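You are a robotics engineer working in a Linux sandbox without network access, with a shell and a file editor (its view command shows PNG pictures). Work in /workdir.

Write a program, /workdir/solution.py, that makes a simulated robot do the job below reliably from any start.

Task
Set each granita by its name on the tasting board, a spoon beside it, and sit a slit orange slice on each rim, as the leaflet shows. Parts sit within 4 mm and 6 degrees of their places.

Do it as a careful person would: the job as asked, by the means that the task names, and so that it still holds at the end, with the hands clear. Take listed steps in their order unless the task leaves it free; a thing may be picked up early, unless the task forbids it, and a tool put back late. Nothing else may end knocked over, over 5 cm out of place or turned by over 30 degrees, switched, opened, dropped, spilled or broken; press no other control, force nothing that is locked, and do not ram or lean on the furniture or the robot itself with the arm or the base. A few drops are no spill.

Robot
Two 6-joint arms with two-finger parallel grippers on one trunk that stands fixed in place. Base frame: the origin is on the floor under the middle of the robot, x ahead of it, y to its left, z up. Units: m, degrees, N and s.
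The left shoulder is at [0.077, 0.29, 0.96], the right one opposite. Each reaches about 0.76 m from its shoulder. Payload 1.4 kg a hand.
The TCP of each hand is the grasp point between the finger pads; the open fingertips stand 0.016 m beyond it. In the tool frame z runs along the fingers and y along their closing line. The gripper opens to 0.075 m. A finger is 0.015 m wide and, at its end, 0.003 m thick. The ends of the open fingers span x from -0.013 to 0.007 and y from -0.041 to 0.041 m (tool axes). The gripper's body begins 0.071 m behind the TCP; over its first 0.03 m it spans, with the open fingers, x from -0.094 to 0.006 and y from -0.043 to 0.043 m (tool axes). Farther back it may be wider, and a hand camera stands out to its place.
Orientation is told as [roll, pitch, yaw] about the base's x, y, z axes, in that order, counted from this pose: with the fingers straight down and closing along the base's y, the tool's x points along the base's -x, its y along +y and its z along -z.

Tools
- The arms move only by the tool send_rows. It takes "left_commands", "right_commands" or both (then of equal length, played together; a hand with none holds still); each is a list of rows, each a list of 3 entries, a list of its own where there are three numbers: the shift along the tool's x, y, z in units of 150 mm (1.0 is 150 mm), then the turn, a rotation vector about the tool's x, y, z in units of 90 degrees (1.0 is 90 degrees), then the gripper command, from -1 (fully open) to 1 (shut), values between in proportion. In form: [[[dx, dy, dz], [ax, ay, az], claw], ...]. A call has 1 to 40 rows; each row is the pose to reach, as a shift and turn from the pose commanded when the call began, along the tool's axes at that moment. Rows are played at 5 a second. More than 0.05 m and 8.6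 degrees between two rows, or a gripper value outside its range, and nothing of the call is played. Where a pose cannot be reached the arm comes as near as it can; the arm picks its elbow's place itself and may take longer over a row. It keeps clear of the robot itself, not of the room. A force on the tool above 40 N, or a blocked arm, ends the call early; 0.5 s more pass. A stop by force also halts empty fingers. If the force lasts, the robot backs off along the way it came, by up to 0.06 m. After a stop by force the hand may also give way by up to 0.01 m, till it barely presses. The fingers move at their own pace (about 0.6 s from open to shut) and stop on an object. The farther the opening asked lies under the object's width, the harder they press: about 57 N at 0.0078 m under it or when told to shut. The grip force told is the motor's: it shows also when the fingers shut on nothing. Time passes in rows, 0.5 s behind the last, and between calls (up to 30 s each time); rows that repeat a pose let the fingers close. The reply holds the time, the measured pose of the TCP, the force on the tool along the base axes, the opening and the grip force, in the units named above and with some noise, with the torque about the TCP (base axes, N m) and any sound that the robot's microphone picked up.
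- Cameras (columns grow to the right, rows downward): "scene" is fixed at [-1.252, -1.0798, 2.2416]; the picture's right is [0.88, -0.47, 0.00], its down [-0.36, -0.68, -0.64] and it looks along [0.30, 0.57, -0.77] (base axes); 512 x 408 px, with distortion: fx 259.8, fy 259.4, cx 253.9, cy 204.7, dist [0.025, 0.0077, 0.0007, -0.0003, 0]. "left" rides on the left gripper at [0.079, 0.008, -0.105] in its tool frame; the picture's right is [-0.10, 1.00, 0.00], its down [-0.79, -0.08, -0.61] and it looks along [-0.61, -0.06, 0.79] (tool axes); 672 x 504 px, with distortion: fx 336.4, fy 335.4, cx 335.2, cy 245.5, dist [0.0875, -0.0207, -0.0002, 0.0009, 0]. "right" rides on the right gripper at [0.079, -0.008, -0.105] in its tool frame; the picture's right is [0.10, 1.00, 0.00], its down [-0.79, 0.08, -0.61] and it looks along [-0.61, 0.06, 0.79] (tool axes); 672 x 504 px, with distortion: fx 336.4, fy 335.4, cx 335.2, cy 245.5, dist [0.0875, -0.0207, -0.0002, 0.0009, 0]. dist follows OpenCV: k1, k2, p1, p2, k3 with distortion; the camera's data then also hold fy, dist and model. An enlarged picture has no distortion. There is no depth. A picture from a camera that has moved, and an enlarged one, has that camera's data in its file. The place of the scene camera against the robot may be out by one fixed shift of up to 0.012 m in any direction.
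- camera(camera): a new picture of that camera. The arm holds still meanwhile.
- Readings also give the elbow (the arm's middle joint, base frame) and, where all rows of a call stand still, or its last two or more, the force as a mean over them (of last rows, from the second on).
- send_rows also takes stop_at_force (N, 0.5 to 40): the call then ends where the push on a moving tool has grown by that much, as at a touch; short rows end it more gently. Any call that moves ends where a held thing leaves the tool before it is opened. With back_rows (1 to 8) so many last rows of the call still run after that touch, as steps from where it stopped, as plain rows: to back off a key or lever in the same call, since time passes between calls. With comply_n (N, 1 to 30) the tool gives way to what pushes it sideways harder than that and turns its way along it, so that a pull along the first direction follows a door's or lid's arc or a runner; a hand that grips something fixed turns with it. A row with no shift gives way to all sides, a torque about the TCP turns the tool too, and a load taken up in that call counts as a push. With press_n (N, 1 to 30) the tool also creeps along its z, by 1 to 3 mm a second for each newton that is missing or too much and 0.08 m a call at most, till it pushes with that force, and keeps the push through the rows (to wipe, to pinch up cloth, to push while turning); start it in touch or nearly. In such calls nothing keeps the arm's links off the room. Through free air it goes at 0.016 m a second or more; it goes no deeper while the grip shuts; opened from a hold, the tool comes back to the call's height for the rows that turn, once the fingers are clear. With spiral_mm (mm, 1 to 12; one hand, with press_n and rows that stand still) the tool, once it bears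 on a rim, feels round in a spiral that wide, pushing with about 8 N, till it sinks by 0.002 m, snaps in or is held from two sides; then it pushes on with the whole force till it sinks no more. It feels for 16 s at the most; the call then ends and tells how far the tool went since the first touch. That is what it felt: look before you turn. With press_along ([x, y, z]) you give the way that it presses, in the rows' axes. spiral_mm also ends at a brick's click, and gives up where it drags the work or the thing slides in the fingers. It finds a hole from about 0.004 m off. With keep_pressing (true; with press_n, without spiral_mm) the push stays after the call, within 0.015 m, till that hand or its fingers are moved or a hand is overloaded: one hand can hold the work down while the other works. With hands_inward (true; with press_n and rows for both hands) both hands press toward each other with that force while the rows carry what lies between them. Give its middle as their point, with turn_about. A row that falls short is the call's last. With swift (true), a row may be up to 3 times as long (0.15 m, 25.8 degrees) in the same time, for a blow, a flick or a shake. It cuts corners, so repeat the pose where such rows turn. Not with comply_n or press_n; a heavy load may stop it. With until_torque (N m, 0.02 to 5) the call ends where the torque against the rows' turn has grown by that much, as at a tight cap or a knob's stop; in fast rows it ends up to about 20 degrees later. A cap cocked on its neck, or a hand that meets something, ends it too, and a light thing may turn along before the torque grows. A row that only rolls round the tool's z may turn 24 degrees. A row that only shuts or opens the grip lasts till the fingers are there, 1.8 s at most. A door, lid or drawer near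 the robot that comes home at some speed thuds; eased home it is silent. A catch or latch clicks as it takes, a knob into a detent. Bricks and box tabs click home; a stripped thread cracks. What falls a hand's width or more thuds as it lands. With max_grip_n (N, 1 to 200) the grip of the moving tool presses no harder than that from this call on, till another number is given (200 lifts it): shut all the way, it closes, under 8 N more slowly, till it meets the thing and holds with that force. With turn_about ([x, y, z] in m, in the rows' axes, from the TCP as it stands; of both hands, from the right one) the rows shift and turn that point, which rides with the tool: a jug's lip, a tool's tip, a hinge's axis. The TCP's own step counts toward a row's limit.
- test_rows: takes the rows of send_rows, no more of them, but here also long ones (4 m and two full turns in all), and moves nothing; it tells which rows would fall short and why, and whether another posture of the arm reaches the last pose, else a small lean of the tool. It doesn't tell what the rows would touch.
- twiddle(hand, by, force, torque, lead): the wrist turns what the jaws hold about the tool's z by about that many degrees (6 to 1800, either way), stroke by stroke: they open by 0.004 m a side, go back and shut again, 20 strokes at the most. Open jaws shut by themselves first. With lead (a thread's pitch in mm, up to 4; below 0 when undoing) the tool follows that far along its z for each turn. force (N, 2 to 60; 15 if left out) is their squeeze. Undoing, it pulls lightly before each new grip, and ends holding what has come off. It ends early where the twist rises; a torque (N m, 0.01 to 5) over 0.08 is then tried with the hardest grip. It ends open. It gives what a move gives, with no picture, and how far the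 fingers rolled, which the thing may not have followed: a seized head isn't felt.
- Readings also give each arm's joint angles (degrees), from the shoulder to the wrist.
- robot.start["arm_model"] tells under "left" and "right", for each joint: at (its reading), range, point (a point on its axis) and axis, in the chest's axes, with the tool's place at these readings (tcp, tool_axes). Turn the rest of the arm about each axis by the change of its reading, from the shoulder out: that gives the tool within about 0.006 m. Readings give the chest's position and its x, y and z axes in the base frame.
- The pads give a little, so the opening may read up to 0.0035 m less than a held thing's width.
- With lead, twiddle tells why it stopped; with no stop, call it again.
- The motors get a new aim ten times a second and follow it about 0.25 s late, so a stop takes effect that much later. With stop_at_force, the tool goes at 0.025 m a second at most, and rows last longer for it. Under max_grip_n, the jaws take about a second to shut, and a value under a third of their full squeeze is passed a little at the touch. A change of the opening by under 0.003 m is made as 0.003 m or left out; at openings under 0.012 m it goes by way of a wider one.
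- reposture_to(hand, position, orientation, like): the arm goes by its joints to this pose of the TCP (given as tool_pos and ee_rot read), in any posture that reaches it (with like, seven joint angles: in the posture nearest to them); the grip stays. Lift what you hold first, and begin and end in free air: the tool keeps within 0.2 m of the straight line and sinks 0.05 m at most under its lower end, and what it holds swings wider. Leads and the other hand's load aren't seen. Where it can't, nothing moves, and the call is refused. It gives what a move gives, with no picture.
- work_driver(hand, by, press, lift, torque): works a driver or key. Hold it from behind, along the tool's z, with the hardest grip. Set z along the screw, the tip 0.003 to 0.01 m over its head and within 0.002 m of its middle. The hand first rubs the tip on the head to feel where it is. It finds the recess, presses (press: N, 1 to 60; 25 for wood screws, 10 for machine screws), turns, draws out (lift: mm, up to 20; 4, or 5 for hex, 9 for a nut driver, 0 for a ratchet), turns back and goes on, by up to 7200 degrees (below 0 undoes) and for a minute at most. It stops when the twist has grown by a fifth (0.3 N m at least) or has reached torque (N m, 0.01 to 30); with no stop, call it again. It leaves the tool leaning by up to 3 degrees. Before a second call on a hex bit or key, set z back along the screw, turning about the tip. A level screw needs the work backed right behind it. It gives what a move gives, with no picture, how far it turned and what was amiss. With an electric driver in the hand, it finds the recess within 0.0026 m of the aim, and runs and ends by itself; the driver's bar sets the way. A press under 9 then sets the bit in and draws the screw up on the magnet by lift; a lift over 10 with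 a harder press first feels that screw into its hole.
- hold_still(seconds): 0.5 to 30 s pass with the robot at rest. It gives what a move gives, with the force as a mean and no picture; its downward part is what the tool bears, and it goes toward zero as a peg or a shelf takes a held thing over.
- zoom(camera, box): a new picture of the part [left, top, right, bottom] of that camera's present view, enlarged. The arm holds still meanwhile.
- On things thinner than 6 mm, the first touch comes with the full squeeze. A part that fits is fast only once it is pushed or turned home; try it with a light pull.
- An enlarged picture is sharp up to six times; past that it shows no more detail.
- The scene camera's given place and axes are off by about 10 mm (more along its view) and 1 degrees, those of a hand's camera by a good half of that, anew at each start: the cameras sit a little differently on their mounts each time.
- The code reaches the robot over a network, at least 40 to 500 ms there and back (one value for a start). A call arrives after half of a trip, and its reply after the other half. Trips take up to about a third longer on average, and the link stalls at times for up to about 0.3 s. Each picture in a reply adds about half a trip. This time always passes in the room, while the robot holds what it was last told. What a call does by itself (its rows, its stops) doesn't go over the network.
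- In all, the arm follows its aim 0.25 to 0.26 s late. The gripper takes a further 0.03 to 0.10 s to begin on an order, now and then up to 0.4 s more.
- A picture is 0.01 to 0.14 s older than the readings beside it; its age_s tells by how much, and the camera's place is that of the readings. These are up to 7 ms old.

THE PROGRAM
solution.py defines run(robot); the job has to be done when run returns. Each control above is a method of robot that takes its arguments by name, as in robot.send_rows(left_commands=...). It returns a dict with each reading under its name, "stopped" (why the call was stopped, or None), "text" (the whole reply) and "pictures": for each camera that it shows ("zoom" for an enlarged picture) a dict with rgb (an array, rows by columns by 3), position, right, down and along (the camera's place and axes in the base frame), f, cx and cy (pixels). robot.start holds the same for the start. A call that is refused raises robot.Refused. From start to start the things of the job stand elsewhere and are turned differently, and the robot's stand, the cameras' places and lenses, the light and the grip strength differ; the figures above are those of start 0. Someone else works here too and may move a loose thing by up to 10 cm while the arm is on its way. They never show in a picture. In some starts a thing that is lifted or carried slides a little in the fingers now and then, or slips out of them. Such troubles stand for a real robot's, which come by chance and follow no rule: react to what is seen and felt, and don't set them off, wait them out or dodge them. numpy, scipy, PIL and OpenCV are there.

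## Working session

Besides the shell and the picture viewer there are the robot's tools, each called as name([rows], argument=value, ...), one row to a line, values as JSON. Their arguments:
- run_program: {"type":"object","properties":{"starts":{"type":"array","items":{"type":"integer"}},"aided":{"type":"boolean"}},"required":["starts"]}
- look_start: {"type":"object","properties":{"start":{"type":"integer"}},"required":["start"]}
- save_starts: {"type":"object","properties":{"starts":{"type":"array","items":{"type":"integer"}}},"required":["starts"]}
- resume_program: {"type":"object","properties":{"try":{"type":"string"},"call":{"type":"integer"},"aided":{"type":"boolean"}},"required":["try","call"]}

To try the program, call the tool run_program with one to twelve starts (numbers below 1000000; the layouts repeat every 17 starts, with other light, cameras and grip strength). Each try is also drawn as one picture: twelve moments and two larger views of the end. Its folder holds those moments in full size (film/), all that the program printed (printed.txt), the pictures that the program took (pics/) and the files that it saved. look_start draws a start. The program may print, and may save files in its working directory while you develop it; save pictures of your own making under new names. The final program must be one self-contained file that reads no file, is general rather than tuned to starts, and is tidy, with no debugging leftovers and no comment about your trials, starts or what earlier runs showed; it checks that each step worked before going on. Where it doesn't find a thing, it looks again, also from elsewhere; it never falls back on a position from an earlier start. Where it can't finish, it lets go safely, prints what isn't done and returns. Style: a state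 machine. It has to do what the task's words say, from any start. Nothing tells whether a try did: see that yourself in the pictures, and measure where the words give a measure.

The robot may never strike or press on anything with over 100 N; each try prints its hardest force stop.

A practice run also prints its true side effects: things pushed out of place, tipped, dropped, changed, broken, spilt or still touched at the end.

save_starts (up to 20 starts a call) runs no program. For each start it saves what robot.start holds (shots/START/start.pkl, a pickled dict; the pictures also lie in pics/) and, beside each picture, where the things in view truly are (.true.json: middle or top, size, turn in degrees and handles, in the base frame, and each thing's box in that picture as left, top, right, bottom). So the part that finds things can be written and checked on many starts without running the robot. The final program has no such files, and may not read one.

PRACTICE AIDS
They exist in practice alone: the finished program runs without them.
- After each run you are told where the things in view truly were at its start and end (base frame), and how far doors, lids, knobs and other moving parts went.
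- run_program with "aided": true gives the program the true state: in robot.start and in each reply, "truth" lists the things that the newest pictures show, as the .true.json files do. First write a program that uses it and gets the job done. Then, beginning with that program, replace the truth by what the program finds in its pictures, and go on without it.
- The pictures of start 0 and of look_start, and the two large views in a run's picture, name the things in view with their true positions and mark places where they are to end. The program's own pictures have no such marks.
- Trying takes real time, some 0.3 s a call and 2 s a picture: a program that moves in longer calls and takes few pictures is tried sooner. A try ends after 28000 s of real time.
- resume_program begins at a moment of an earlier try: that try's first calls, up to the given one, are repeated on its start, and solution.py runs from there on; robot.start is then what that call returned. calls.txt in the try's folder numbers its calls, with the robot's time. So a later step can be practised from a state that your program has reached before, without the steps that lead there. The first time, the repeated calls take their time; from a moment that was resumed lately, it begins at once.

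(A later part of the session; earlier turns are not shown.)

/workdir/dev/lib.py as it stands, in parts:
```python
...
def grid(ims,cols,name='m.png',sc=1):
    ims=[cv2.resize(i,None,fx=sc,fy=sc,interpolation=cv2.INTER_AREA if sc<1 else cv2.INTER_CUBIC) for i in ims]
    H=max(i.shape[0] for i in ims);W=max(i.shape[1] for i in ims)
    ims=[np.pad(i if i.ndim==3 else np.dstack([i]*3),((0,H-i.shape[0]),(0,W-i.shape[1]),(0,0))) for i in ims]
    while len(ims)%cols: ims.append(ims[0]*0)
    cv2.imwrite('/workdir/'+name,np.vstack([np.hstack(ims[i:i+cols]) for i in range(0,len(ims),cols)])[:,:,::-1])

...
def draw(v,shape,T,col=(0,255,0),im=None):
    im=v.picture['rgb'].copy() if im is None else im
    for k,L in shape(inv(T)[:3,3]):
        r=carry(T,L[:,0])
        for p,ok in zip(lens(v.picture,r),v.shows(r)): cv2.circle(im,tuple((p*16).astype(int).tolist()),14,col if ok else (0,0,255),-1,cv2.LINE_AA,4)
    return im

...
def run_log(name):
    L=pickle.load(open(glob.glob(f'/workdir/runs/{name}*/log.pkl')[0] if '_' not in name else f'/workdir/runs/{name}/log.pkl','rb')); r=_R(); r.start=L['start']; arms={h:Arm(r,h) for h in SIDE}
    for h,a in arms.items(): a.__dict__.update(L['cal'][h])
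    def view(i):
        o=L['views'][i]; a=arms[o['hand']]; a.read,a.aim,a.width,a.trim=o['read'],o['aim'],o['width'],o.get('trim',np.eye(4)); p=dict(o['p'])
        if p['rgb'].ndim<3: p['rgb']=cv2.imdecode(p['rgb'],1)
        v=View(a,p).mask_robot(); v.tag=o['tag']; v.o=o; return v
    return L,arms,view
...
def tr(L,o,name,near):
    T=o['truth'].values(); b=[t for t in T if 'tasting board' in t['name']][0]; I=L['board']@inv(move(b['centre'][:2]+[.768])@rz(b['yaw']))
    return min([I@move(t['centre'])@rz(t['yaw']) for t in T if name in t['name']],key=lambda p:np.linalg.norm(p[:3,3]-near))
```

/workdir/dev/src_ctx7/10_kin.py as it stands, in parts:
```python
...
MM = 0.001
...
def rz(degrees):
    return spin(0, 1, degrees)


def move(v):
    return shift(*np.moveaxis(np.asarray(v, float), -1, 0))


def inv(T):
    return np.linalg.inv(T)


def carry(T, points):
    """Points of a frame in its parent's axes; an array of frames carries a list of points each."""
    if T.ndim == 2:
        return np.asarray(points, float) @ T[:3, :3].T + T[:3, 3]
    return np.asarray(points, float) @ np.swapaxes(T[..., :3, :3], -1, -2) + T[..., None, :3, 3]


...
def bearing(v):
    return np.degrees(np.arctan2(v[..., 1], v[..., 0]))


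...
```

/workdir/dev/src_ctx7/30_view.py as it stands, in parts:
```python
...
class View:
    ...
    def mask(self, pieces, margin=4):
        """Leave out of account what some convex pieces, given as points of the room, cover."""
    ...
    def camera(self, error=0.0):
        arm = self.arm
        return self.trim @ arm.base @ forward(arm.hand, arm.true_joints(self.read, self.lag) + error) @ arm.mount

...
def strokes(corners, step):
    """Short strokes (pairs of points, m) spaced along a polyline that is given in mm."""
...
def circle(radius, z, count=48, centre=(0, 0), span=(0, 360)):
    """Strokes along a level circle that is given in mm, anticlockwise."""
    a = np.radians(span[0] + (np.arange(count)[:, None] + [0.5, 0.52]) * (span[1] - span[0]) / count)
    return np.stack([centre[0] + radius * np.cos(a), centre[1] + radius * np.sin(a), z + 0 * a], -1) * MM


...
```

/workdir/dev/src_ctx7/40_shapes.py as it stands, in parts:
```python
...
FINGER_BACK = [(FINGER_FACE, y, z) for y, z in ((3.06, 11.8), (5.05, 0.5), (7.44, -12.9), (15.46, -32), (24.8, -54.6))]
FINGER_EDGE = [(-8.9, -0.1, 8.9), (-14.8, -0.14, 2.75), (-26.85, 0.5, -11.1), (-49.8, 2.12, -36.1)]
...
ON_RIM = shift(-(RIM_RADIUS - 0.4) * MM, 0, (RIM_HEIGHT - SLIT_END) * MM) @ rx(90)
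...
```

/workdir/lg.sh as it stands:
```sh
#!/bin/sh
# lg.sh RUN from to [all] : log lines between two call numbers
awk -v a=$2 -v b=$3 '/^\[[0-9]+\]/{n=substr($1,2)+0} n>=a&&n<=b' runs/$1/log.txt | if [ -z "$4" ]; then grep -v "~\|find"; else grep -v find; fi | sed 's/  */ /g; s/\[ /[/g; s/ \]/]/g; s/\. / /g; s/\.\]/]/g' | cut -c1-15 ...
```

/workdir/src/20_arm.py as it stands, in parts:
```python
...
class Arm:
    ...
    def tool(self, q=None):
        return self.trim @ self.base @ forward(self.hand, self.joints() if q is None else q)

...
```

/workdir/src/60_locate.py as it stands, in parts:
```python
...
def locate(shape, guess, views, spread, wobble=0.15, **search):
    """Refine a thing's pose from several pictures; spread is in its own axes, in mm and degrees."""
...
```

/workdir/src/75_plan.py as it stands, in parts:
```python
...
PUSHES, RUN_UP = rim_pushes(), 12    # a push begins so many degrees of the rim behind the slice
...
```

View /workdir/m.png

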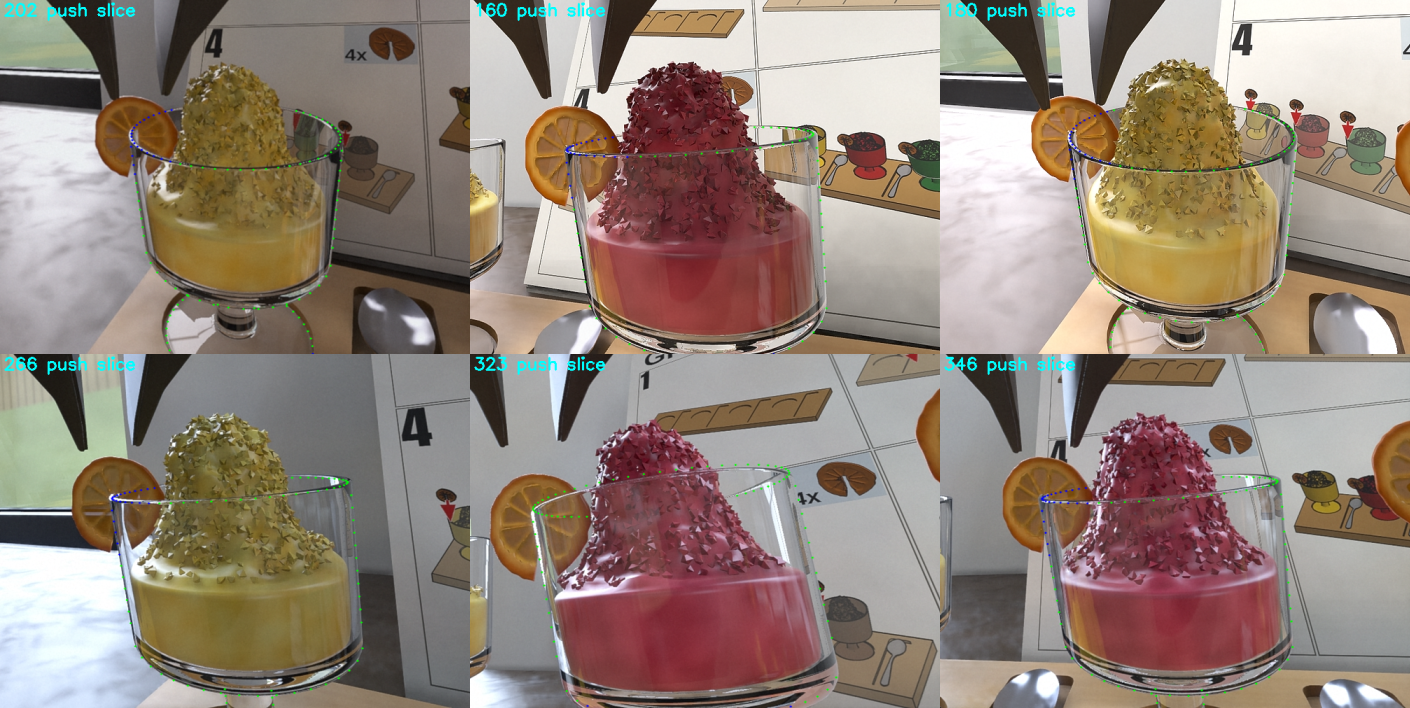

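```bash
cd /workdir && cat > dev/fg.py <<'E'
exec(open('/workdir/dev/lib.py').read())
def finger_outline(width):
    def shape(eye):
        lines=[]
        for edge,normal in ((FINGER_BACK,(1,0,0)),(FINGER_EDGE,(-0.74,0,0.67))):
            side=-np.sign(eye[1]*np.dot(normal,eye-np.multiply(edge[1],MM)))
            lines.append((strokes(edge,1.5)+[0,width/2,0])*[1,side,1])
        return [("edge",np.vstack(lines))]
    return shape
ims=[]
for st in (63,64,65,66):
    L,arms,view=run_log(f'018_start{st}'); B=L['board']; trim=None; last=None
    for n,f in enumerate(L['fits']):
        o=L['views'][f['views'][0]]
        if f['who']=='reach_for' and o['tag']=='push slice': trim=f['guess']@inv(f['pose'])@o['trim']; print()
        if f['who']=='inspect' and o['tag']=='check slice' and last:
            print('     check',(inv(last[0])@f['pose'])[:3,3]/MM); last=None
        if f['who']=='watch' and f['kind']=='glass' and o['tag']=='push slice':
            v=view(f['views'][0]); v.trim=f['guess']@inv(f['pose'])@o['trim']; G=move(f['guess'][:3,3])@rz(bearing(B[:3,0])); last=[G]
            m=[m for m in L['moves'] if m['call']<=o['call'] and m['hand']!=o['hand']][-1]; a=arms[m['hand']]; a.trim=trim; T=a.tool(m['after'])
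            v.mask([carry(G,np.vstack([circle(r,z,14)[:,0] for r,z in ((25,70),(18.5,96),(11,107))]))])
            P,fit=locate(finger_outline(.015),T,[v],[2.5,1,2.5,.3,.3,.3])
            tilt=np.degrees(np.arccos(-T[2,2])); push=PUSHES.poses[int(round((tilt-35)/5))]
            e=lambda T:carry(inv(G)@T@inv(push),ON_RIM[:3,3])/MM-ON_RIM[:3,3]/MM
            s=tr(L,o,'slit',carry(G,ON_RIM[:3,3])); g=tr(L,o,'granita',G[:3,3]); f2=L['fits'][n+1]
            print(st,f['views'][0],m['hand'][0],'tilt%.0f'%tilt,'m%.2f s%.2f'%(fit.match,fit.seen),'own',e(T).round(1),'seen',e(P).round(1),'true %.1f'%((s[:3,3]-g[:3,3])@G[:3,1]/MM),'slicefit %.1f m%.2f'%((inv(G)@f2['pose'])[1,3]/MM,f2['match']))
            if f['views'][0] in (203,161,187,324,267) or st==65 and len(ims)<4: ims.append(np.ascontiguousarray(draw(v,finger_outline(.015),inv(v.camera())@P)[::-1,::-1]))
grid(ims[:6],3,sc=.75)
E
python3 dev/fg.py
```

```text
63 187 r tilt46 m0.89 s0.73 own [-0.4 -4.1  1. ] seen [-0.2 -2.8  2.9] true -2.0 slicefit -2.6 m0.76
63 188 r tilt45 m0.87 s0.72 own [ 0.2 -3.3  1.6] seen [ 0.4 -1.8  3.7] true -2.0 slicefit -2.7 m0.73
63 189 r tilt45 m0.85 s0.70 own [ 0.1 -2.7 -1.4] seen [ 0.3 -1.2  0.5] true 3.0 slicefit 2.2 m0.74
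     check [-37.05   1.37  82.9 ]

63 203 l tilt45 m0.79 s0.99 own [-0.2 -3.7  0.7] seen [ 0.  -3.6 -0.5] true -4.0 slicefit -5.2 m0.20
     check [-36.1   -4.72  82.72]

63 207 l tilt40 m0.90 s0.78 own [-0.3 -4.3  0.1] seen [ 0.1 -1.6 -2.6] true -3.0 slicefit -3.7 m0.47
63 208 l tilt41 m0.91 s0.78 own [-0.8 -2.1  0.7] seen [-0.5  0.4 -1.3] true -1.0 slicefit -1.7 m0.45
63 209 l tilt41 m0.91 s0.78 own [-0.2 -0.7  1.7] seen [0.1 1.9 0. ] true 1.0 slicefit 0.1 m0.56
     check [-36.67   0.34  83.02]

63 223 l tilt60 m0.86 s0.93 own [ 1.1 -4.4  0.9] seen [ 1.3 -0.7  0.7] true -2.0 slicefit -2.7 m0.39
63 224 l tilt59 m0.84 s0.92 own [ 1.5 -3.4  0.2] seen [1.7 0.2 0.1] true -1.0 slicefit -1.7 m0.37
63 225 l tilt60 m0.83 s0.92 own [-0.2 -2.4  1.2] seen [0.1 1.5 0.4] true -0.0 slicefit 0.5 m0.38
     check [-36.55  -1.68  82.93]

63 239 r tilt46 m0.89 s0.58 own [-0.8 -4.5  1.3] seen [-0.3 -3.9  3.9] true -3.0 slicefit -1.2 m0.57
63 240 r tilt46 m0.89 s0.58 own [-0.8 -4.5  1.3] seen [-0.3 -4.1  4.1] true -3.0 slicefit -1.0 m0.60
     check [-37.08  -3.34  83.26]

63 244 r tilt45 m0.86 s0.72 own [-0.1 -4.4  0.9] seen [ 0.  -3.2  2.9] true -4.0 slicefit -4.2 m0.78
63 245 r tilt45 m0.84 s0.69 own [-0.3 -1.5  0.5] seen [-0.1  0.3  2.8] true -1.0 slicefit -1.0 m0.79
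     check [-37.25   0.24  83.33]

64 161 l tilt60 m0.86 s0.98 own [ 0.5 -5.   0.7] seen [ 0.9 -2.4 -1.1] true -3.3 slicefit -5.5 m0.32
     check [-36.54  -4.61  82.8 ]

64 165 l tilt56 m0.91 s0.77 own [ 1.2 -2.9  1.2] seen [ 0.6 -5.2  3.1] true -3.4 slicefit -3.5 m0.51
64 166 l tilt56 m0.90 s0.76 own [ 1.2 -2.9  1.2] seen [ 0.6 -5.3  3. ] true -3.4 slicefit -3.6 m0.49
64 167 l tilt56 m0.93 s0.83 own [-0.5  0.5  0.8] seen [-0.7  0.8  1.9] true 0.6 slicefit -0.1 m0.42
     check [-37.11  -0.66  82.65]

64 181 l tilt45 m0.77 s0.93 own [ 1.3 -4.5  1.2] seen [ 1.7 -1.  -0.6] true -4.4 slicefit -6.2 m0.33
     check [-36.83  -4.24  82.9 ]

64 185 l tilt40 m0.90 s0.86 own [ 0.4 -3.6  1.4] seen [ 0.6 -1.7  0.7] true -3.4 slicefit -4.5 m0.47
64 186 l tilt40 m0.90 s0.85 own [ 0.3 -1.8  0.6] seen [ 0.5  0.3 -0. ] true -1.4 slicefit -3.2 m0.51
64 187 l tilt41 m0.89 s0.85 own [-0.7  0.7  0.1] seen [-0.5  2.6 -0.8] true 0.6 slicefit -3.0 m0.41
64 188 l tilt41 m0.90 s0.92 own [0.6 4.5 6.6] seen [0.7 7.  6.5] true 4.6 slicefit -3.3 m0.43
64 189 l tilt40 m0.88 s0.84 own [-0.5  4.7  0.4] seen [-0.4  6.9 -0.1] true 6.6 slicefit -3.3 m0.00
     check [-36.44   5.95  82.96]

64 210 l tilt45 m0.82 s0.98 own [ 1.3 -4.   0.4] seen [ 1.4 -3.2  0.1] true -4.4 slicefit -5.0 m0.28
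     check [-37.06  -2.3   82.91]

64 238 r tilt46 m0.98 s0.53 own [ 0.3 -5.3  1.5] seen [ 0.7 -3.3  3.7] true -3.4 slicefit -3.0 m0.85
64 239 r tilt45 m0.98 s0.53 own [-0.4 -2.8 -0.6] seen [ 0.  -0.8  1.8] true -1.4 slicefit -1.2 m0.78
64 240 r tilt45 m0.99 s0.53 own [-0.4 -2.2  0.2] seen [-0.  -0.2  2.4] true -1.4 slicefit -1.0 m0.80
     check [-36.48  -0.82  82.6 ]

64 254 r tilt46 m0.98 s0.53 own [ 0.9 -4.9  1.7] seen [ 1.2 -4.3  3.5] true -4.4 slicefit -4.8 m0.73
64 255 r tilt46 m0.97 s0.53 own [-1.2 -1.5 -0.7] seen [-0.6 -1.   2.3] true -0.4 slicefit -1.4 m0.74
64 256 r tilt46 m0.96 s0.53 own [ 0.8 -1.1 -0.3] seen [ 1.3 -0.6  2.1] true -0.4 slicefit -1.3 m0.71
64 257 r tilt46 m0.96 s0.53 own [-0.9  0.5  0.9] seen [-0.3  1.3  4. ] true 0.6 slicefit 0.6 m0.74
     check [-37.15  -0.11  83.09]

65 147 l tilt45 m0.90 s0.84 own [-0.5 -5.2 -0.9] seen [-0.2 -2.7 -2.7] true -4.1 slicefit -4.9 m0.39
65 148 l tilt45 m0.91 s0.84 own [-0.7 -1.7  0.2] seen [-0.4  0.9 -1.3] true 1.9 slicefit 0.7 m0.46
     check [-36.46   0.21  82.32]

65 162 r tilt51 m0.85 s0.72 own [-0.3 -4.6  1.2] seen [-0.1 -3.   2.4] true -4.1 slicefit -5.0 m0.74
65 163 r tilt50 m0.85 s0.69 own [ 0.1 -2.1  0. ] seen [ 0.3 -0.9  1.6] true -1.1 slicefit -2.3 m0.78
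65 164 r tilt51 m0.87 s0.67 own [-0.4 -0.3 -1. ] seen [-0.2  1.   1. ] true 0.9 slicefit -0.3 m0.79
     check [-37.16  -0.57  83.29]

65 184 r tilt46 m0.88 s0.59 own [ 0.2 -5.4  0.1] seen [ 0.8 -5.   3.4] true -3.1 slicefit -3.3 m0.75
65 185 r tilt46 m0.89 s0.59 own [-0.5 -2.   0.7] seen [ 0.1 -0.7  4.4] true -0.1 slicefit -1.2 m0.76
65 186 r tilt46 m0.88 s0.59 own [-0.5 -2.   0.7] seen [ 0.2 -0.9  4.5] true -0.1 slicefit -1.3 m0.75
65 187 r tilt45 m0.88 s0.60 own [-0.8 -0.2  1.6] seen [-0.1  0.6  5.7] true 2.9 slicefit 1.8 m0.74
     check [-36.54   2.53  82.7 ]

65 201 r tilt45 m0.90 s0.58 own [ 0.3 -4.1  0.3] seen [ 0.5 -3.6  1.3] true -3.1 slicefit -3.3 m0.67
65 202 r tilt45 m0.90 s0.58 own [-0.3 -2.9  0.5] seen [ 0.1 -3.5  2. ] true -2.1 slicefit -3.0 m0.76
65 203 r tilt46 m0.90 s0.57 own [-0.  -0.2  0.5] seen [0.  0.6 1.2] true 1.9 slicefit 1.5 m0.78
     check [-36.55   0.37  82.72]

66 267 l tilt60 m0.85 s0.91 own [ 2.2 -4.8 -1.1] seen [ 2.3 -3.9 -1.3] true -2.6 slicefit -4.7 m0.30
     check [-35.92  -4.38  82.19]

66 271 l tilt50 m0.82 s0.99 own [ 0.4 -4.4  0.5] seen [ 0.4 -3.5  0. ] true -2.6 slicefit -4.2 m0.32
     check [-36.28  -3.33  82.64]

66 291 l tilt45 m0.95 s0.64 own [-0.4 -6.1 -1.4] seen [-0.1 -4.3 -4.6] true -3.7 slicefit -2.4 m0.35
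66 292 l tilt45 m0.97 s0.65 own [-0.2 -3.6  0.9] seen [-0.  -1.2 -1.1] true -2.6 slicefit -1.7 m0.36
66 293 l tilt46 m0.96 s0.68 own [-0.5 -1.7  0.8] seen [-0.4  0.3 -0.5] true -1.6 slicefit -1.1 m0.39
     check [-36.27  -2.41  82.91]

66 307 r tilt66 m0.84 s0.76 own [ 0.1 -5.1 -0.2] seen [ 0.6 -5.3  2.5] true -4.6 slicefit -4.1 m0.55
66 308 r tilt65 m0.84 s0.74 own [ 0.3 -2.1 -1.1] seen [ 0.8 -2.4  1.8] true -2.6 slicefit -1.8 m0.56
66 309 r tilt65 m0.84 s0.74 own [-0.5 -0.7  1.3] seen [-0.  -1.1  4.3] true -1.6 slicefit -1.5 m0.82
66 310 r tilt65 m0.84 s0.73 own [ 0.1  0.3 -0.3] seen [ 0.6 -0.3  2.3] true 2.4 slicefit -0.0 m0.48
     check [-36.82   1.72  83.15]

66 324 l tilt75 m0.92 s0.70 own [-0.9 -5.4 -0.5] seen [-0.6 -3.6 -1.7] true -6.6 slicefit -4.4 m0.34
     check [-35.96  -7.05  82.78]

66 328 l tilt65 m0.91 s0.67 own [ 0.9 -5.2  0.4] seen [ 1.1 -6.  -0.3] true -4.6 slicefit -5.6 m0.40
66 329 l tilt66 m0.93 s0.68 own [-0.5 -1.4  1. ] seen [-0.3 -2.1  0.1] true -4.6 slicefit -2.4 m0.30
     check [-36.35  -4.44  82.76]

66 347 l tilt60 m0.94 s0.86 own [ 0.9 -5.3  1.2] seen [ 0.9 -5.6  0.6] true -3.6 slicefit -3.3 m0.34
     check [-36.49  -4.01  83.05]

66 365 l tilt55 m0.95 s0.89 own [-0.6 -4.7  1.3] seen [-0.5 -4.8 -0.3] true -2.6 slicefit -3.1 m0.36
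66 366 l tilt55 m0.93 s0.88 own [-0.8 -3.3  0.7] seen [-0.9 -3.3  0. ] true -1.6 slicefit -2.7 m0.37
66 367 l tilt56 m0.93 s0.88 own [-0.1 -0.9  0.1] seen [-0.1 -1.1 -0.8] true -0.6 slicefit -1.7 m0.38
66 368 l tilt56 m0.93 s0.88 own [0.3 0.1 0.6] seen [ 0.3 -0.1 -0.2] true 2.4 slicefit 1.0 m0.37
     check [-36.31   1.47  83.09]
```

View /workdir/m.png

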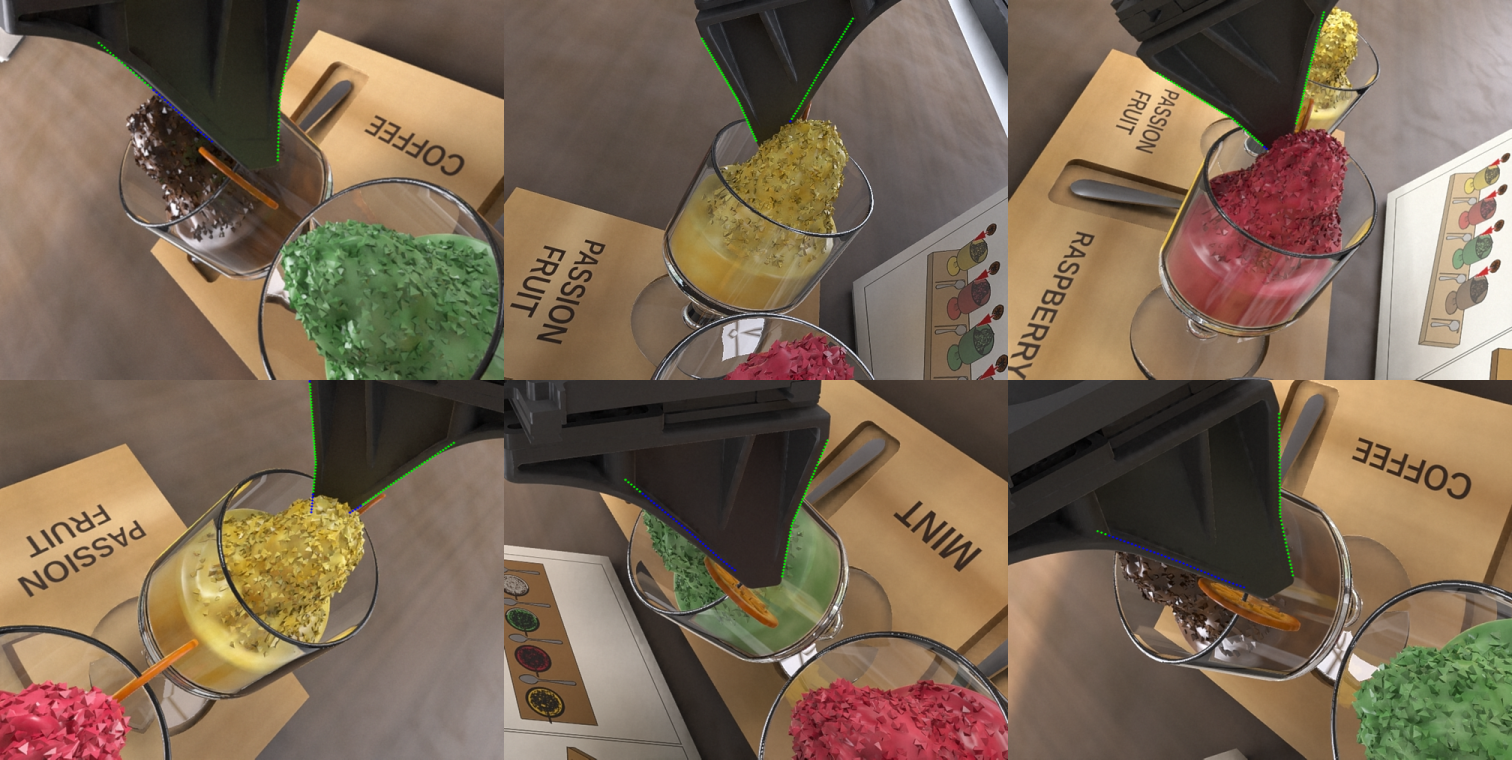

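```bash
cd /workdir && for s in 63 64 65 66; do echo == $s; grep -B1 "==>.*slice" runs/018_start$s/log.txt | grep -v "^--" | sed 's/  */ /g; s/.*\] \[/[/; s/ tilt[0-9.]*//; s/==> the//; s/ slice//' | paste - - | cut -c1-120; done; ./lg.sh 018_start65 700 776 all
```

```text
== 63
[121.7 -4.5 79.1] yaw40.5 roll1.2 | true [122. -6. 79.] y-134 t90	  coffee not done
[113. 19.4 78.9] yaw-0.0 roll4.6 | true [113. 18. 79.] y-3 t90	  coffee DONE
[-232.1 5.7 78.9] yaw19.3 roll1.1 | true [-231. 5. 79.] y10 t90	  passion fruit not done
[-234.1 13.3 78.7] yaw3.1 roll1.3 | true [-235. 13. 79.] y8 t90	  passion fruit not done
[-234.7 18.3 79. ] yaw-0.2 roll1.1 | true [-235. 18. 79.] y-8 t90	  passion fruit DONE
[-117. 8.8 77.5] yaw16.2 roll1.8 | true [-118. 9. 79.] y179 t90	  raspberry not done
[-118.5 16.3 78.9] yaw0.6 roll1.7 | true [-119. 16. 79.] y-1 t90	  raspberry DONE
[ 1. 1.6 79.4] yaw26.2 roll2.9 | true [ 2. 3. 79.] y31 t90	  mint not done
[-3.1 14.7 79.3] yaw1.8 roll4.2 | true [-2. 14. 79.] y-1 t90	  mint not done
[-3.2 18.2 79.3] yaw0.2 roll4.5 | true [-4. 17. 79.] y0 t90	  mint DONE
== 64
[-117.1 7.2 78.7] yaw15.4 roll2.3 | true [-118.9 6.1 79. ] y22 t90	  raspberry not done
[-118.5 13.4 78.8] yaw1.0 roll3.7 | true [-118.8 13.1 79. ] y9 t91	  raspberry not done
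[-119.1 17.3 78.6] yaw-0.5 roll4.2 | true [-119.7 16.1 79. ] y-5 t90	  raspberry DONE
[-232.5 5.2 79.1] yaw18.6 roll2.5 | true [-232. 4. 79.] y19 t90	  passion fruit not done
[-234.8 13.8 78.9] yaw-0.1 roll4.3 | true [-233.8 11.1 79. ] y3 t90	  passion fruit not done
[-234.4 24. 79. ] yaw0.4 roll5.4 | true [-233.7 22.1 79. ] y-12 t89	  passion fruit not done
[-233. 7.3 78.8] yaw27.5 roll3.8 | true [-233.9 5.1 79. ] y16 t89	  passion fruit not done
[-235.1 15.7 78.9] yaw1.1 roll5.4 | true [-235.8 14.1 79. ] y1 t90	  passion fruit DONE
[ 1.3 1.1 78.8] yaw25.9 roll2.4 | true [ 3. 0.9 79. ] y37 t90	  mint not done
[-2.5 17.2 78.6] yaw0.4 roll0.3 | true [-0.7 16. 79. ] y-41 t90	  mint DONE
[122.3 -6. 78.6] yaw41.5 roll0.9 | true [122.9 -6.1 79. ] y45 t90	  coffee not done
[112.8 17.9 79.1] yaw1.3 roll3.9 | true [112.3 18. 79. ] y5 t90	  coffee DONE
== 65
[-233.8 10.1 78.3] yaw13.9 roll2.6 | true [-232.8 10.2 79. ] y19 t90	  passion fruit not done
[-234.5 18.2 78.3] yaw2.8 roll1.6 | true [-234.4 18.3 79. ] y4 t90	  passion fruit DONE
[-116.2 5.7 78.7] yaw14.3 roll2.1 | true [-116.8 6.1 79. ] y-167 t90	  raspberry not done
[-119.2 17.4 79.3] yaw-1.7 roll4.5 | true [-119.2 18.3 79. ] y-1 t90	  raspberry DONE
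[ 5. -3.8 81.4] yaw48.8 roll2.5 | true [ 7.8 -4.4 83. ] y100 t93	  mint not done
[-2.5 20.5 78.7] yaw-0.1 roll1.1 | true [-2.9 20.2 79. ] y0 t90	  mint DONE
[118.1 0.6 78.5] yaw28.2 roll1.8 | true [119.2 -0.2 79. ] y18 t90	  coffee not done
[113.4 18.4 78.7] yaw1.2 roll1.6 | true [113.1 17.1 79. ] y-6 t90	  coffee DONE
== 66
[-229.8 0.4 79. ] yaw29.2 roll0.1 | true [-228. -1. 79.] y-10 t90	  passion fruit not done
[-233.9 13.6 78.2] yaw5.1 roll0.4 | true [-235.2 11.9 79. ] y-169 t90	  passion fruit not done
[-234.3 14.7 78.6] yaw2.3 roll0.3 | true [-235.2 11.9 79. ] y-153 t90	  passion fruit not done
[-234.3 15.6 78.9] yaw2.1 roll0.3 | true [-235.3 12.9 79. ] y-172 t90	  passion fruit DONE
[ 3.8 -2.7 78.8] yaw33.4 roll0.6 | true [ 4. -1.9 79. ] y21 t90	  mint not done
[-2.8 19.7 79.1] yaw-0.5 roll3.9 | true [-3.3 18.9 79. ] y-1 t90	  mint DONE
[-114.7 1.7 78.9] yaw29.8 roll1.4 | true [-116. 1. 79.] y25 t90	  raspberry not done
[-118. 11. 78.8] yaw-0.3 roll3.4 | true [-119.2 9.9 79. ] y15 t91	  raspberry not done
[-118.4 13.6 78.8] yaw0.6 roll1.8 | true [-119.2 11.9 79. ] y13 t90	  raspberry not done
[-118.5 14. 79. ] yaw3.8 roll1.2 | true [-119.2 12.9 79. ] y11 t90	  raspberry not done
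[-118.3 19.5 79.1] yaw0.0 roll0.4 | true [-119.3 17.9 79. ] y-3 t90	  raspberry DONE
[129.6 -12. 79.1] yaw55.9 roll1.8 | true [129.2 -10.7 79. ] y67 t90	  coffee not done
[700] pick slice the mint slice left
 ~ reach_for [-1 0.7 -3.2] > [-0.8 0.2 -0.5] [0.4 0 0.1] 1
 reach_for slice [169] m0.50 s1.00 [0 -0 1.3 -0.2 -0.1 -0] [-169.8 -126.7 13] yaw80.0 tilt89.9 roll0.8 | true [-171.8 -126.2 13] y66 t90
 ~ reach_for [-1.9 2.3 -2.6] > [0.7 0.2 0.3] [-0.5 -0.2 -0.3] 1
 ~ reach_for [0.7 -0.6 0.2] > [0.7 -0.6 0.2] [-0.2 -0.3 -0] 0
 grip w1.5 f27.5
[711] lift slice
 ~ lift [0.1 -0.1 -0.3] > [0.1 -0.1 -0.3] [-0 0.1 -0] 0
 ~ lift [0.2 0.4 -0.3] > [0.2 0.4 -0.3] [-0.1 -0 0.1] 0
 ~ lift [0.4 0.7 -0.4] > [0.4 0.7 -0.4] [0.3 0.2 0.1] 0
[714] transfer slice
[715] put slice
 hang glass [170] m0.53 s0.66 [1.7 2.9 1.7 0.2 0 -0] [35.7 20.7 50.7] yaw-0.0 tilt0.2 | true [34.9 17.2 49] y-67 t0
 WATCH True right off28 el28 d0.35
 watch glass [171] m0.58 s1.00 [-2.8 0.9 -0.5 0.2 0.2 0] [31.4 18.7 48.5] yaw0.0 tilt0.3 | true [34.9 17.2 49] y-67 t0
 watch slice [171] m0.82 s0.82 [-4.6 -2 0.1 -0.1 0.4 -0.1] [-2.3 -6.7 106.3] yaw36.7 tilt89.4 roll-0.4 | true [-0.4 -7 107] y-101 t89
 ~ hang [2.3 1.8 1.5] > [-0 -0.9 0.1] [0.7 -0 -0] 1
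 watch glass [172] m0.58 s1.00 [-0.5 0.5 -0.2 0.1 0.1 0] [33.6 18.4 48.8] yaw0.0 tilt0.1 | true [34.9 17.2 49] y-67 t0
 watch slice [172] m0.81 s0.82 [-4.3 -0.8 0 -0 0 -0] [0.5 -5.6 100.4] yaw35.0 tilt90.4 roll-0.6 | true [2.7 -6.1 102] y-180 t90
 ~ hang [0.3 -1.1 6.5] > [0.2 -1.1 -12.7] [-0 -0 -0.1] 3
 watch glass [173] m0.51 s1.00 [-1.8 -0.8 1 0.5 -0.6 0] [31.6 16.8 50] yaw-0.0 tilt0.8 | true [32.9 16.3 50] y-67 t2
 watch slice [173] m0.74 s0.89 [2.1 -6 0.2 -0.1 0.4 -1.5] [3.4 -4.4 88.3] yaw35.3 tilt90.3 roll-2.0 | true [2.7 -6.1 90] y-158 t90
 ~ hang [-4.7 -22.1 2.5] > [1.5 1.9 0.3] [-0.5 -0.3 -0.1] 7
 watch glass [174] m0.57 s1.00 [0.5 0.1 -1.2 -0.2 0.4 0] [34.8 18.3 47.8] yaw-0.0 tilt0.4 | true [33.9 17.2 49] y-66 t0
 watch slice [174] m0.85 s0.85 [1.4 6 -0 -0 0 0] [6.5 -1.6 109.9] yaw35.0 tilt90.0 roll0.6 | true [6.9 -2.4 111] y37 t90
 ~ hang [-0.5 0.9 -10] > [1.1 -0.2 2.4] [-0.2 -0.3 0] 1
 watch glass [175] m0.58 s1.00 [-0.3 0.1 -0.2 -0.1 0.1 0] [33.8 18.1 48.8] yaw0.0 tilt0.1 | true [33.9 17.2 49] y-66 t0
 watch slice [175] m0.86 s0.85 [-0.3 -1.8 0.1 -0.1 0.3 0.9] [6.6 -0.7 107.6] yaw35.3 tilt90.0 roll1.9 | true [6.9 -1.4 109] y37 t90
 MOVED mint granita [2 -3 1]
 ~ hang [2.6 13 -0.6] > [0.4 3.8 -0.7] [-0.7 -0.5 -0.1] 7
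 watch glass [176] m0.40 s1.00 [1.9 0.8 1.3 -0 -0.1 -0] [35.8 18.9 50.3] yaw-0.0 tilt0.1 | true [33.9 17.2 52] y-62 t6
 watch slice [176] m0.81 s0.83 [-0.9 0.8 0 -0 0 0.1] [3.1 -2.7 106.6] yaw35.0 tilt89.9 roll1.0 | true [4.8 -3.3 109] y36 t90
 MOVED mint granita [-1 6 1]
 MOVED mint granita [1 -6 -1]
 ~ hang [-0.1 0 4.5] > [-2.3 1.8 -10.1] [0.5 0.7 -0.1] 3
 watch glass [177] m0.38 s1.00 [1.2 -2.1 2.1 -0.2 -0.1 0] [35.1 16.1 51.1] yaw0.0 tilt0.2 | true [32 17.4 53] y-62 t4
 watch slice [177] m0.83 s0.86 [0.3 -3.1 0 -0 0.1 1.2] [1.4 -4.8 93.9] yaw35.0 tilt89.7 roll1.3 | true [2.7 -5.2 97] y28 t90
 ~ hang [-1 -5.3 2.3] > [-0.1 0.4 0.8] [0.5 -0 0.4] 2
 watch glass [178] m0.41 s1.00 [-0.8 1.4 -1.6 -0.1 -0.1 -0] [33.1 19.4 47.4] yaw-0.0 tilt0.1 | true [33.9 17.2 52] y-62 t6
 watch slice [178] m0.83 s0.85 [-1.9 2.8 -0 -0 0 0] [2.8 -4.9 105.2] yaw35.4 tilt90.3 roll1.2 | true [3.8 -4.2 107] y46 t90
 MOVED mint granita [0 4 1]
 MOVED mint granita [0 -4 -1]
 ~ hang [-3.7 -10.3 0.2] > [0.4 -10.1 -0.3] [0.2 0.6 -0.2] 2
 watch glass [179] m0.44 s0.98 [0.2 -0.8 0.5 0.1 -0.2 -0] [34 17.1 49.5] yaw-0.0 tilt0.2 | true [33 18.3 53] y-63 t3
 watch slice [179] m0.65 s0.85 [-1.1 -1.4 0 -0 0 0.1] [3.3 -3.2 80.5] yaw34.8 tilt89.6 roll1.0 | true [4.8 -4.3 84] y27 t90
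 ~ hang [2.3 4.3 -1.3] > [1.3 -1 -0.1] [-0.2 -0.3 0.4] 2
 watch glass [180] m0.47 s0.98 [0.3 0.4 0.3 0.2 0.5 -0] [34.7 18.2 49.3] yaw0.0 tilt0.6 | true [35 18.2 52] y-63 t6
 watch slice [180] m0.73 s0.85 [0.5 0 0 -0 0 -0] [5.5 -1.8 82] yaw35.4 tilt90.0 roll1.9 | true [6.9 -1.4 84] y38 t90
 MOVED mint granita [-5 1 0]
 MOVED mint granita [5 -2 -1]
!!! Setback('the left arm was stopped in row 7 (left hand): the force on the tool passed its limit at 40 N (the readings are from after the stop); the
[767] recover slice
[767] choose slice
[767] check slice
 close_ups glass [181] m0.40 s0.87 [4.4 0.6 0.6 0.1 0.5 0] [38.9 18.5 49.6] yaw0.0 tilt0.5 | true [36 18.1 51] y-65 t5
 close_ups glass [182] m0.46 s0.38 [1.2 0.4 0.3 0 0.1 0] [35.2 18.4 49.3] yaw0.0 tilt0.1 | true [36 18.1 51] y-65 t5
 inspect slice [181, 182] m0.61 s1.00 [0.3 2.4 1.2 -0 13.8 2.5] [5 -3.8 81.4] yaw48.8 tilt89.7 roll2.5 | true [7.8 -4.4 83] y100 t93
 ==> the mint slice not done
[776] push slice
 ~ reach_for [-0.5 1.2 -3.2] > [-0.2 0.2 -1] [-0.5 -0.3 0.1] 2
 reach_for glass [183] m0.39 s0.65 [-0.2 0.3 2.6 -0.1 -0 -0] [33.8 18.3 51.6] yaw0.0 tilt0.1 | true [36 18.1 51] y-65 t5
 ~ reach_for [0.1 -0.5 1.9] > [0.1 -0.5 1.9] [0.1 -0.1 0] 0
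 ~ reach_for [0.8 1.3 -1] > [-0.3 0.3 -0.1] [-0.9 0.4 -0.3] 4
 WATCH True left off43 el42 d0.36
 ~ push [5.4 -3.2 -1.9] > [0.4 -0.5 -0.2] [0.2 -0.8 0.6] 1
 watch glass [184] m0.67 s0.54 [0.2 1.7 -0.6 -0.1 -0.1 -0] [34.1 19.7 48.4] yaw-0.0 tilt0.2 | true [33.9 17.2 49] y-68 t0
 watch slice [184] m0.75 s1.00 [-0.6 -0.2 -1.2 0.3 -4.9 0] [-3.1 14.7 78.8] yaw2.1 tilt90.3 roll-0.0 | true [-2.3 14.1 79] y1 t90
 ~ push [0.4 -2.9 -0.2] > [-0.5 0.6 0.4] [0.3 -1 -0] 2
 watch glass [185] m0.67 s0.55 [0.2 0.1 -0.1 -0 -0.1 -0] [34.1 18.1 48.9] yaw-0.0 tilt0.1 | true [33.9 17.2 49] y-68 t0
 watch slice [185] m0.76 s0.75 [0.1 0 -2.2 -1.5 -2.8 -0] [-3.1 16.8 78.8] yaw-0.7 tilt88.8 roll-0.0 | true [-2.1 17.1 79] y-168 t90
 ~ push [-0.5 -0.4 0.4] > [-0.5 -0.4 0.4] [0.3 -1 -0] 0
 watch glass [186] m0.68 s0.55 [0.4 0.2 -0.2 -0 -0.1 -0] [34.3 18.2 48.8] yaw-0.0 tilt0.1 | true [33.9 17.2 49] y-68 t0
 watch slice [186] m0.75 s0.75 [0.1 0 0.2 -0.6 -1.1 -0] [-3 16.7 78.8] yaw-1.8 tilt88.2 roll0.0 | true [-2.1 17.1 79] y164 t90
 ~ push [-0.5 -1.4 0.4] > [-0.9 0.5 1.6] [-0.2 -0.2 -0.1] 4
 watch glass [187] m0.64 s0.55 [0.1 -0.1 0.3 -0 -0.1 -0] [34 17.9 49.3] yaw-0.0 tilt0.1 | true [33.9 17.2 49] y-68 t0
 watch slice [187] m0.74 s0.79 [0 0 -3.1 0.3 0.5 -0] [-2.9 19.8 78.8] yaw-1.3 tilt88.5 roll-0.0 | true [-2.9 20.2 79] y0 t90
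```

```bash
cd /workdir && cat > dev/t1.py <<'E'
exec(open('/workdir/dev/lib.py').read())
np.set_printoptions(precision=1)
L,arms,view=run_log('018_start65'); a=arms['left']
for m in L['moves']:
    if 714<=m['call']<=768 and m['hand']=='left': print(m['call'],m['n'],'goal',m['goal'],'miss',m['after']-m['goal'],'aim-read',m['aim']-m['read'])
print(a.offset)
E
python3 dev/t1.py | sed 's/  */ /g'; sed -n '765,768p' runs/018_start65/calls.txt | cut -c1-200
```

```text
714 5 goal [-41.8 34.2 121.5 -36. 31.2 17. ] miss [ 0.1 0. -0.3 0.7 0.1 -0. ] aim-read [-0.4 -2.2 -0.8 0.9 -1. -0.7]
715 21 goal [-34.6 67.2 40.7 8.8 -15.6 -7.3] miss [-0. 0.2 -0.1 0.2 1.3 0.7] aim-read [-0.5 1.7 -0.9 -1.6 -0.1 0. ]
719 4 goal [-34.6 71.1 34.6 10.9 -15.6 -7.7] miss [-0.2 0.7 -1.7 0.8 0.2 0. ] aim-read [-0.2 1.1 0.7 0.4 -1.3 -0.8]
720 2 goal [-34.9 71.8 32.9 12.4 -14.9 -7.9] miss [ 0.1 -0. 0. 0. -0.4 -0.3] aim-read [-0.4 0.6 -0.2 0.7 1.1 -0.5]
722 3 goal [-34.8 71.8 31.5 13.9 -15.2 -8.2] miss [-0. -0.4 -0.3 0.1 -0. -0. ] aim-read [-0.3 1. -0.2 0.6 0.6 -0.3]
723 2 goal [-34.8 71.4 32.3 13.4 -15.1 -8.2] miss [-0. 1.2 -1.1 0.7 -0.2 -0. ] aim-read [-0.3 -0.5 2.3 -2.3 1.1 -0.3]
724 2 goal [-34.8 71.9 31.2 14.1 -15.1 -8.2] miss [ 0. -1.3 -1.4 -0.6 -0.2 -0. ] aim-read [-0.3 -1.3 2.8 -1. 1.3 -0.3]
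725 2 goal [-34.8 70.7 33.7 12.7 -15.3 -8.2] miss [-0. 1.8 -0.6 -1.1 -0. 0. ] aim-read [-0.3 -2.9 2.4 -1.1 0.6 -0.3]
727 5 goal [-34.5 70. 36.5 8.7 -16.2 -7.7] miss [-0.2 1.3 0.6 0.4 0.3 -0.4] aim-read [ 0.6 -3.1 1.6 -1.9 -1.3 0.9]
728 2 goal [-34.7 69.6 37.1 8.5 -15.6 -7.8] miss [ 0.1 1. 0.8 -0.3 -0.2 0.3] aim-read [ 0.3 -3.3 0.7 -1.5 1.1 0.5]
729 2 goal [-34.6 70.6 34.8 10.3 -16. -7.8] miss [-0. -1.2 0.6 -0.1 0.2 0.1] aim-read [ 0.4 -1. -0.6 0.8 -1.3 -0.7]
730 2 goal [-34.6 69.4 37.7 7.8 -15.8 -7.5] miss [ 0. 0.9 0.1 0.4 -0. -0.1] aim-read [ 0.3 -3. 1.6 -1.8 -0.7 0.7]
731 2 goal [-34.6 70.4 35.5 9.7 -16. -7.8] miss [-0. -1.8 -1.1 0.3 0.2 0.1] aim-read [ 0.4 -0.4 0.5 0.4 -1.4 -0.7]
732 2 goal [-34.6 68.6 39.5 6.6 -15.8 -7.5] miss [ 0. 1.3 -0.6 0.8 -0.1 -0.1] aim-read [ 0.3 -3.4 2.4 -2.7 -0.6 0.7]
733 2 goal [-34.6 69.9 36.6 8.8 -16. -7.6] miss [ 0. -1.5 0.7 -0.6 0.1 0. ] aim-read [ 0.3 -0.7 -0.5 0.8 -1.2 0.4]
734 2 goal [-34.6 69.6 37.3 8.2 -16.1 -7.6] miss [ 0. 0.3 -0.6 -0.2 -0.3 0.1] aim-read [ 0.4 0.9 0.7 0.2 -1. 0.3]
736 2 goal [-34.5 70. 37.2 7.4 -16.3 -7.5] miss [ 0. 0.9 -0.2 0.1 -0.1 -0.1] aim-read [ 0.3 0.1 2.3 -2.4 -0.6 0.5]
737 2 goal [-34.5 70.1 37. 7.5 -16.4 -7.5] miss [-0. -0.2 0. -0.2 0.1 -0.1] aim-read [ 0.4 -3.1 1.7 -1.5 -0.7 0.7]
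739 4 goal [-34.5 71.1 34.4 10.8 -16.3 -8.1] miss [ 0. -1. 0.3 -0.8 -0.1 0.1] aim-read [ 0.3 1.6 -0.6 1.4 -0.5 -0.7]
740 2 goal [-34.5 70.1 36.9 8.8 -16.4 -8.1] miss [ 0. 2.5 -1. -0.3 0. 0.2] aim-read [ 0.3 -2.1 3.1 -1.9 -0.6 -0.8]
741 2 goal [-34.5 70.5 35.9 9.6 -16.4 -8. ] miss [ 0. 1.3 0.7 0.1 -0. -0. ] aim-read [ 0.3 -4.2 1.4 1.1 -0.6 -0.4]
742 2 goal [-34.4 71.8 32.6 12.4 -16.6 -8.2] miss [ 0. -1.9 -1. 0.9 0.2 -0.2] aim-read [ 0.4 -0.8 0.7 0.3 -1.2 -0.5]
743 2 goal [-34.4 70. 36.9 9. -16.4 -7.8] miss [ 0. -0.8 3.2 -2.1 -0.1 0. ] aim-read [ 0.4 -1.8 -0.1 -0.2 -0.6 0.7]
744 2 goal [-34.4 70. 37.2 8.3 -16.5 -7.8] miss [ 0. -0.8 1.2 -0.7 -0. 0.1] aim-read [ 0.4 1.6 -1.1 1.4 -0.6 0.3]
745 2 goal [-34.4 70.2 36.7 8.8 -16.5 -7.7] miss [ 0. -0.3 -0.5 0.6 0. -0. ] aim-read [ 0.4 1.4 -0. 0.7 -0.6 0.5]
746 2 goal [-34.4 70.4 36.2 9.2 -16.7 -8. ] miss [ 0. -0.3 0.1 -0.1 0. 0. ] aim-read [ 0.3 1.6 0.3 -1.4 -1.1 -0.6]
748 1 goal [-34.4 70.1 36.2 9.2 -16.6 -7.9] miss [ 0. -0.3 -0.3 0.5 -0.1 -0. ] aim-read [ 0.3 0.9 0.1 0.4 -0.6 -0.3]
749 2 goal [-34.4 69.8 36.8 8.8 -16.7 -7.9] miss [-0. 1.3 1.1 0.2 0. -0. ] aim-read [ 0.4 -0.6 1.2 -1.7 -0.7 -0.3]
750 2 goal [-34.4 69.8 36.7 8.9 -16.7 -7.9] miss [ 0.1 -0.2 -0.9 -0.4 -0. -0.1] aim-read [ 0.3 -3.1 0.6 -0.8 -0.6 -0.2]
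751 2 goal [-34.3 69.6 37.2 8.5 -16.7 -7.9] miss [-0. 0.5 0.5 0. 0. -0.2] aim-read [ 0.4 -2.6 1.5 -1.3 -0.7 0.8]
753 4 goal [-34.5 71.2 33.7 11.1 -16.5 -8.1] miss [-0.2 -0.2 1.2 -0.6 0.3 0.1] aim-read [-0.3 1.8 -0.9 1.1 0.8 -0.7]
754 2 goal [-34.7 71.1 33.9 11.2 -15.6 -8.3] miss [-0. -0. -0.1 0.2 -0.1 0.3] aim-read [-0.2 0.8 -0.1 0.7 1. -0.8]
755 2 goal [-34.8 71.1 33.8 11.4 -15.5 -8.3] miss [ 0. 0.2 -0.5 0.3 -0.2 0.1] aim-read [-0.2 0.6 0.6 -0.1 1.1 -0.8]
757 5 goal [-34.6 72.8 33.6 9.8 -16.4 -8.1] miss [ 0.1 0.6 0.1 0.8 0.1 -0. ] aim-read [ 0.6 1.2 1.3 -2.5 -1.2 0.6]
758 2 goal [-34.5 73.4 32.3 10.6 -16.6 -8.1] miss [ 0.1 0.4 -2.1 -0.2 -0. -0.1] aim-read [ 0.3 0.2 1.9 -1.3 -1.1 0.4]
759 2 goal [-34.4 73.7 31.4 11.4 -16.9 -8.2] miss [-0. 0.9 0.3 -1. 0.1 0.1] aim-read [ 0.4 -0.4 1.3 1.5 -1.2 0.3]
761 2 goal [-34.6 73.8 33.2 9.2 -16.4 -8.1] miss [ 0. 0.4 -1.2 0.2 0. -0.3] aim-read [-0.4 -3.5 2.6 -2.3 1. -0.5]
762 2 goal [-34.6 74.1 32.4 9.8 -16.3 -8. ] miss [-0.1 -0.5 0.3 -0.3 0.1 0.1] aim-read [-0.1 -1.9 1.6 0.7 0.6 0.6]
763 2 goal [-34.7 73.6 33.4 9.1 -16. -8.2] miss [-0. 0.1 0.3 -0.9 0.1 0.3] aim-read [-0.2 -2.6 1.3 -1.2 1. -0.9]
765 5 goal [-34.7 76.6 27.1 14. -16.1 -8.5] miss [-0.1 -1. 1.8 -2. -0.5 0.5] aim-read [-0.2 2.3 -1.5 3. -0.7 -1. ]
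[ 1.1 0.6 -0.1 4.3 0.6 -0.9]
765 1511.3 s send_rows
766 1512.8 s send_rows
767 1514.8 s send_rows
768 1521.3 s send_rows
```

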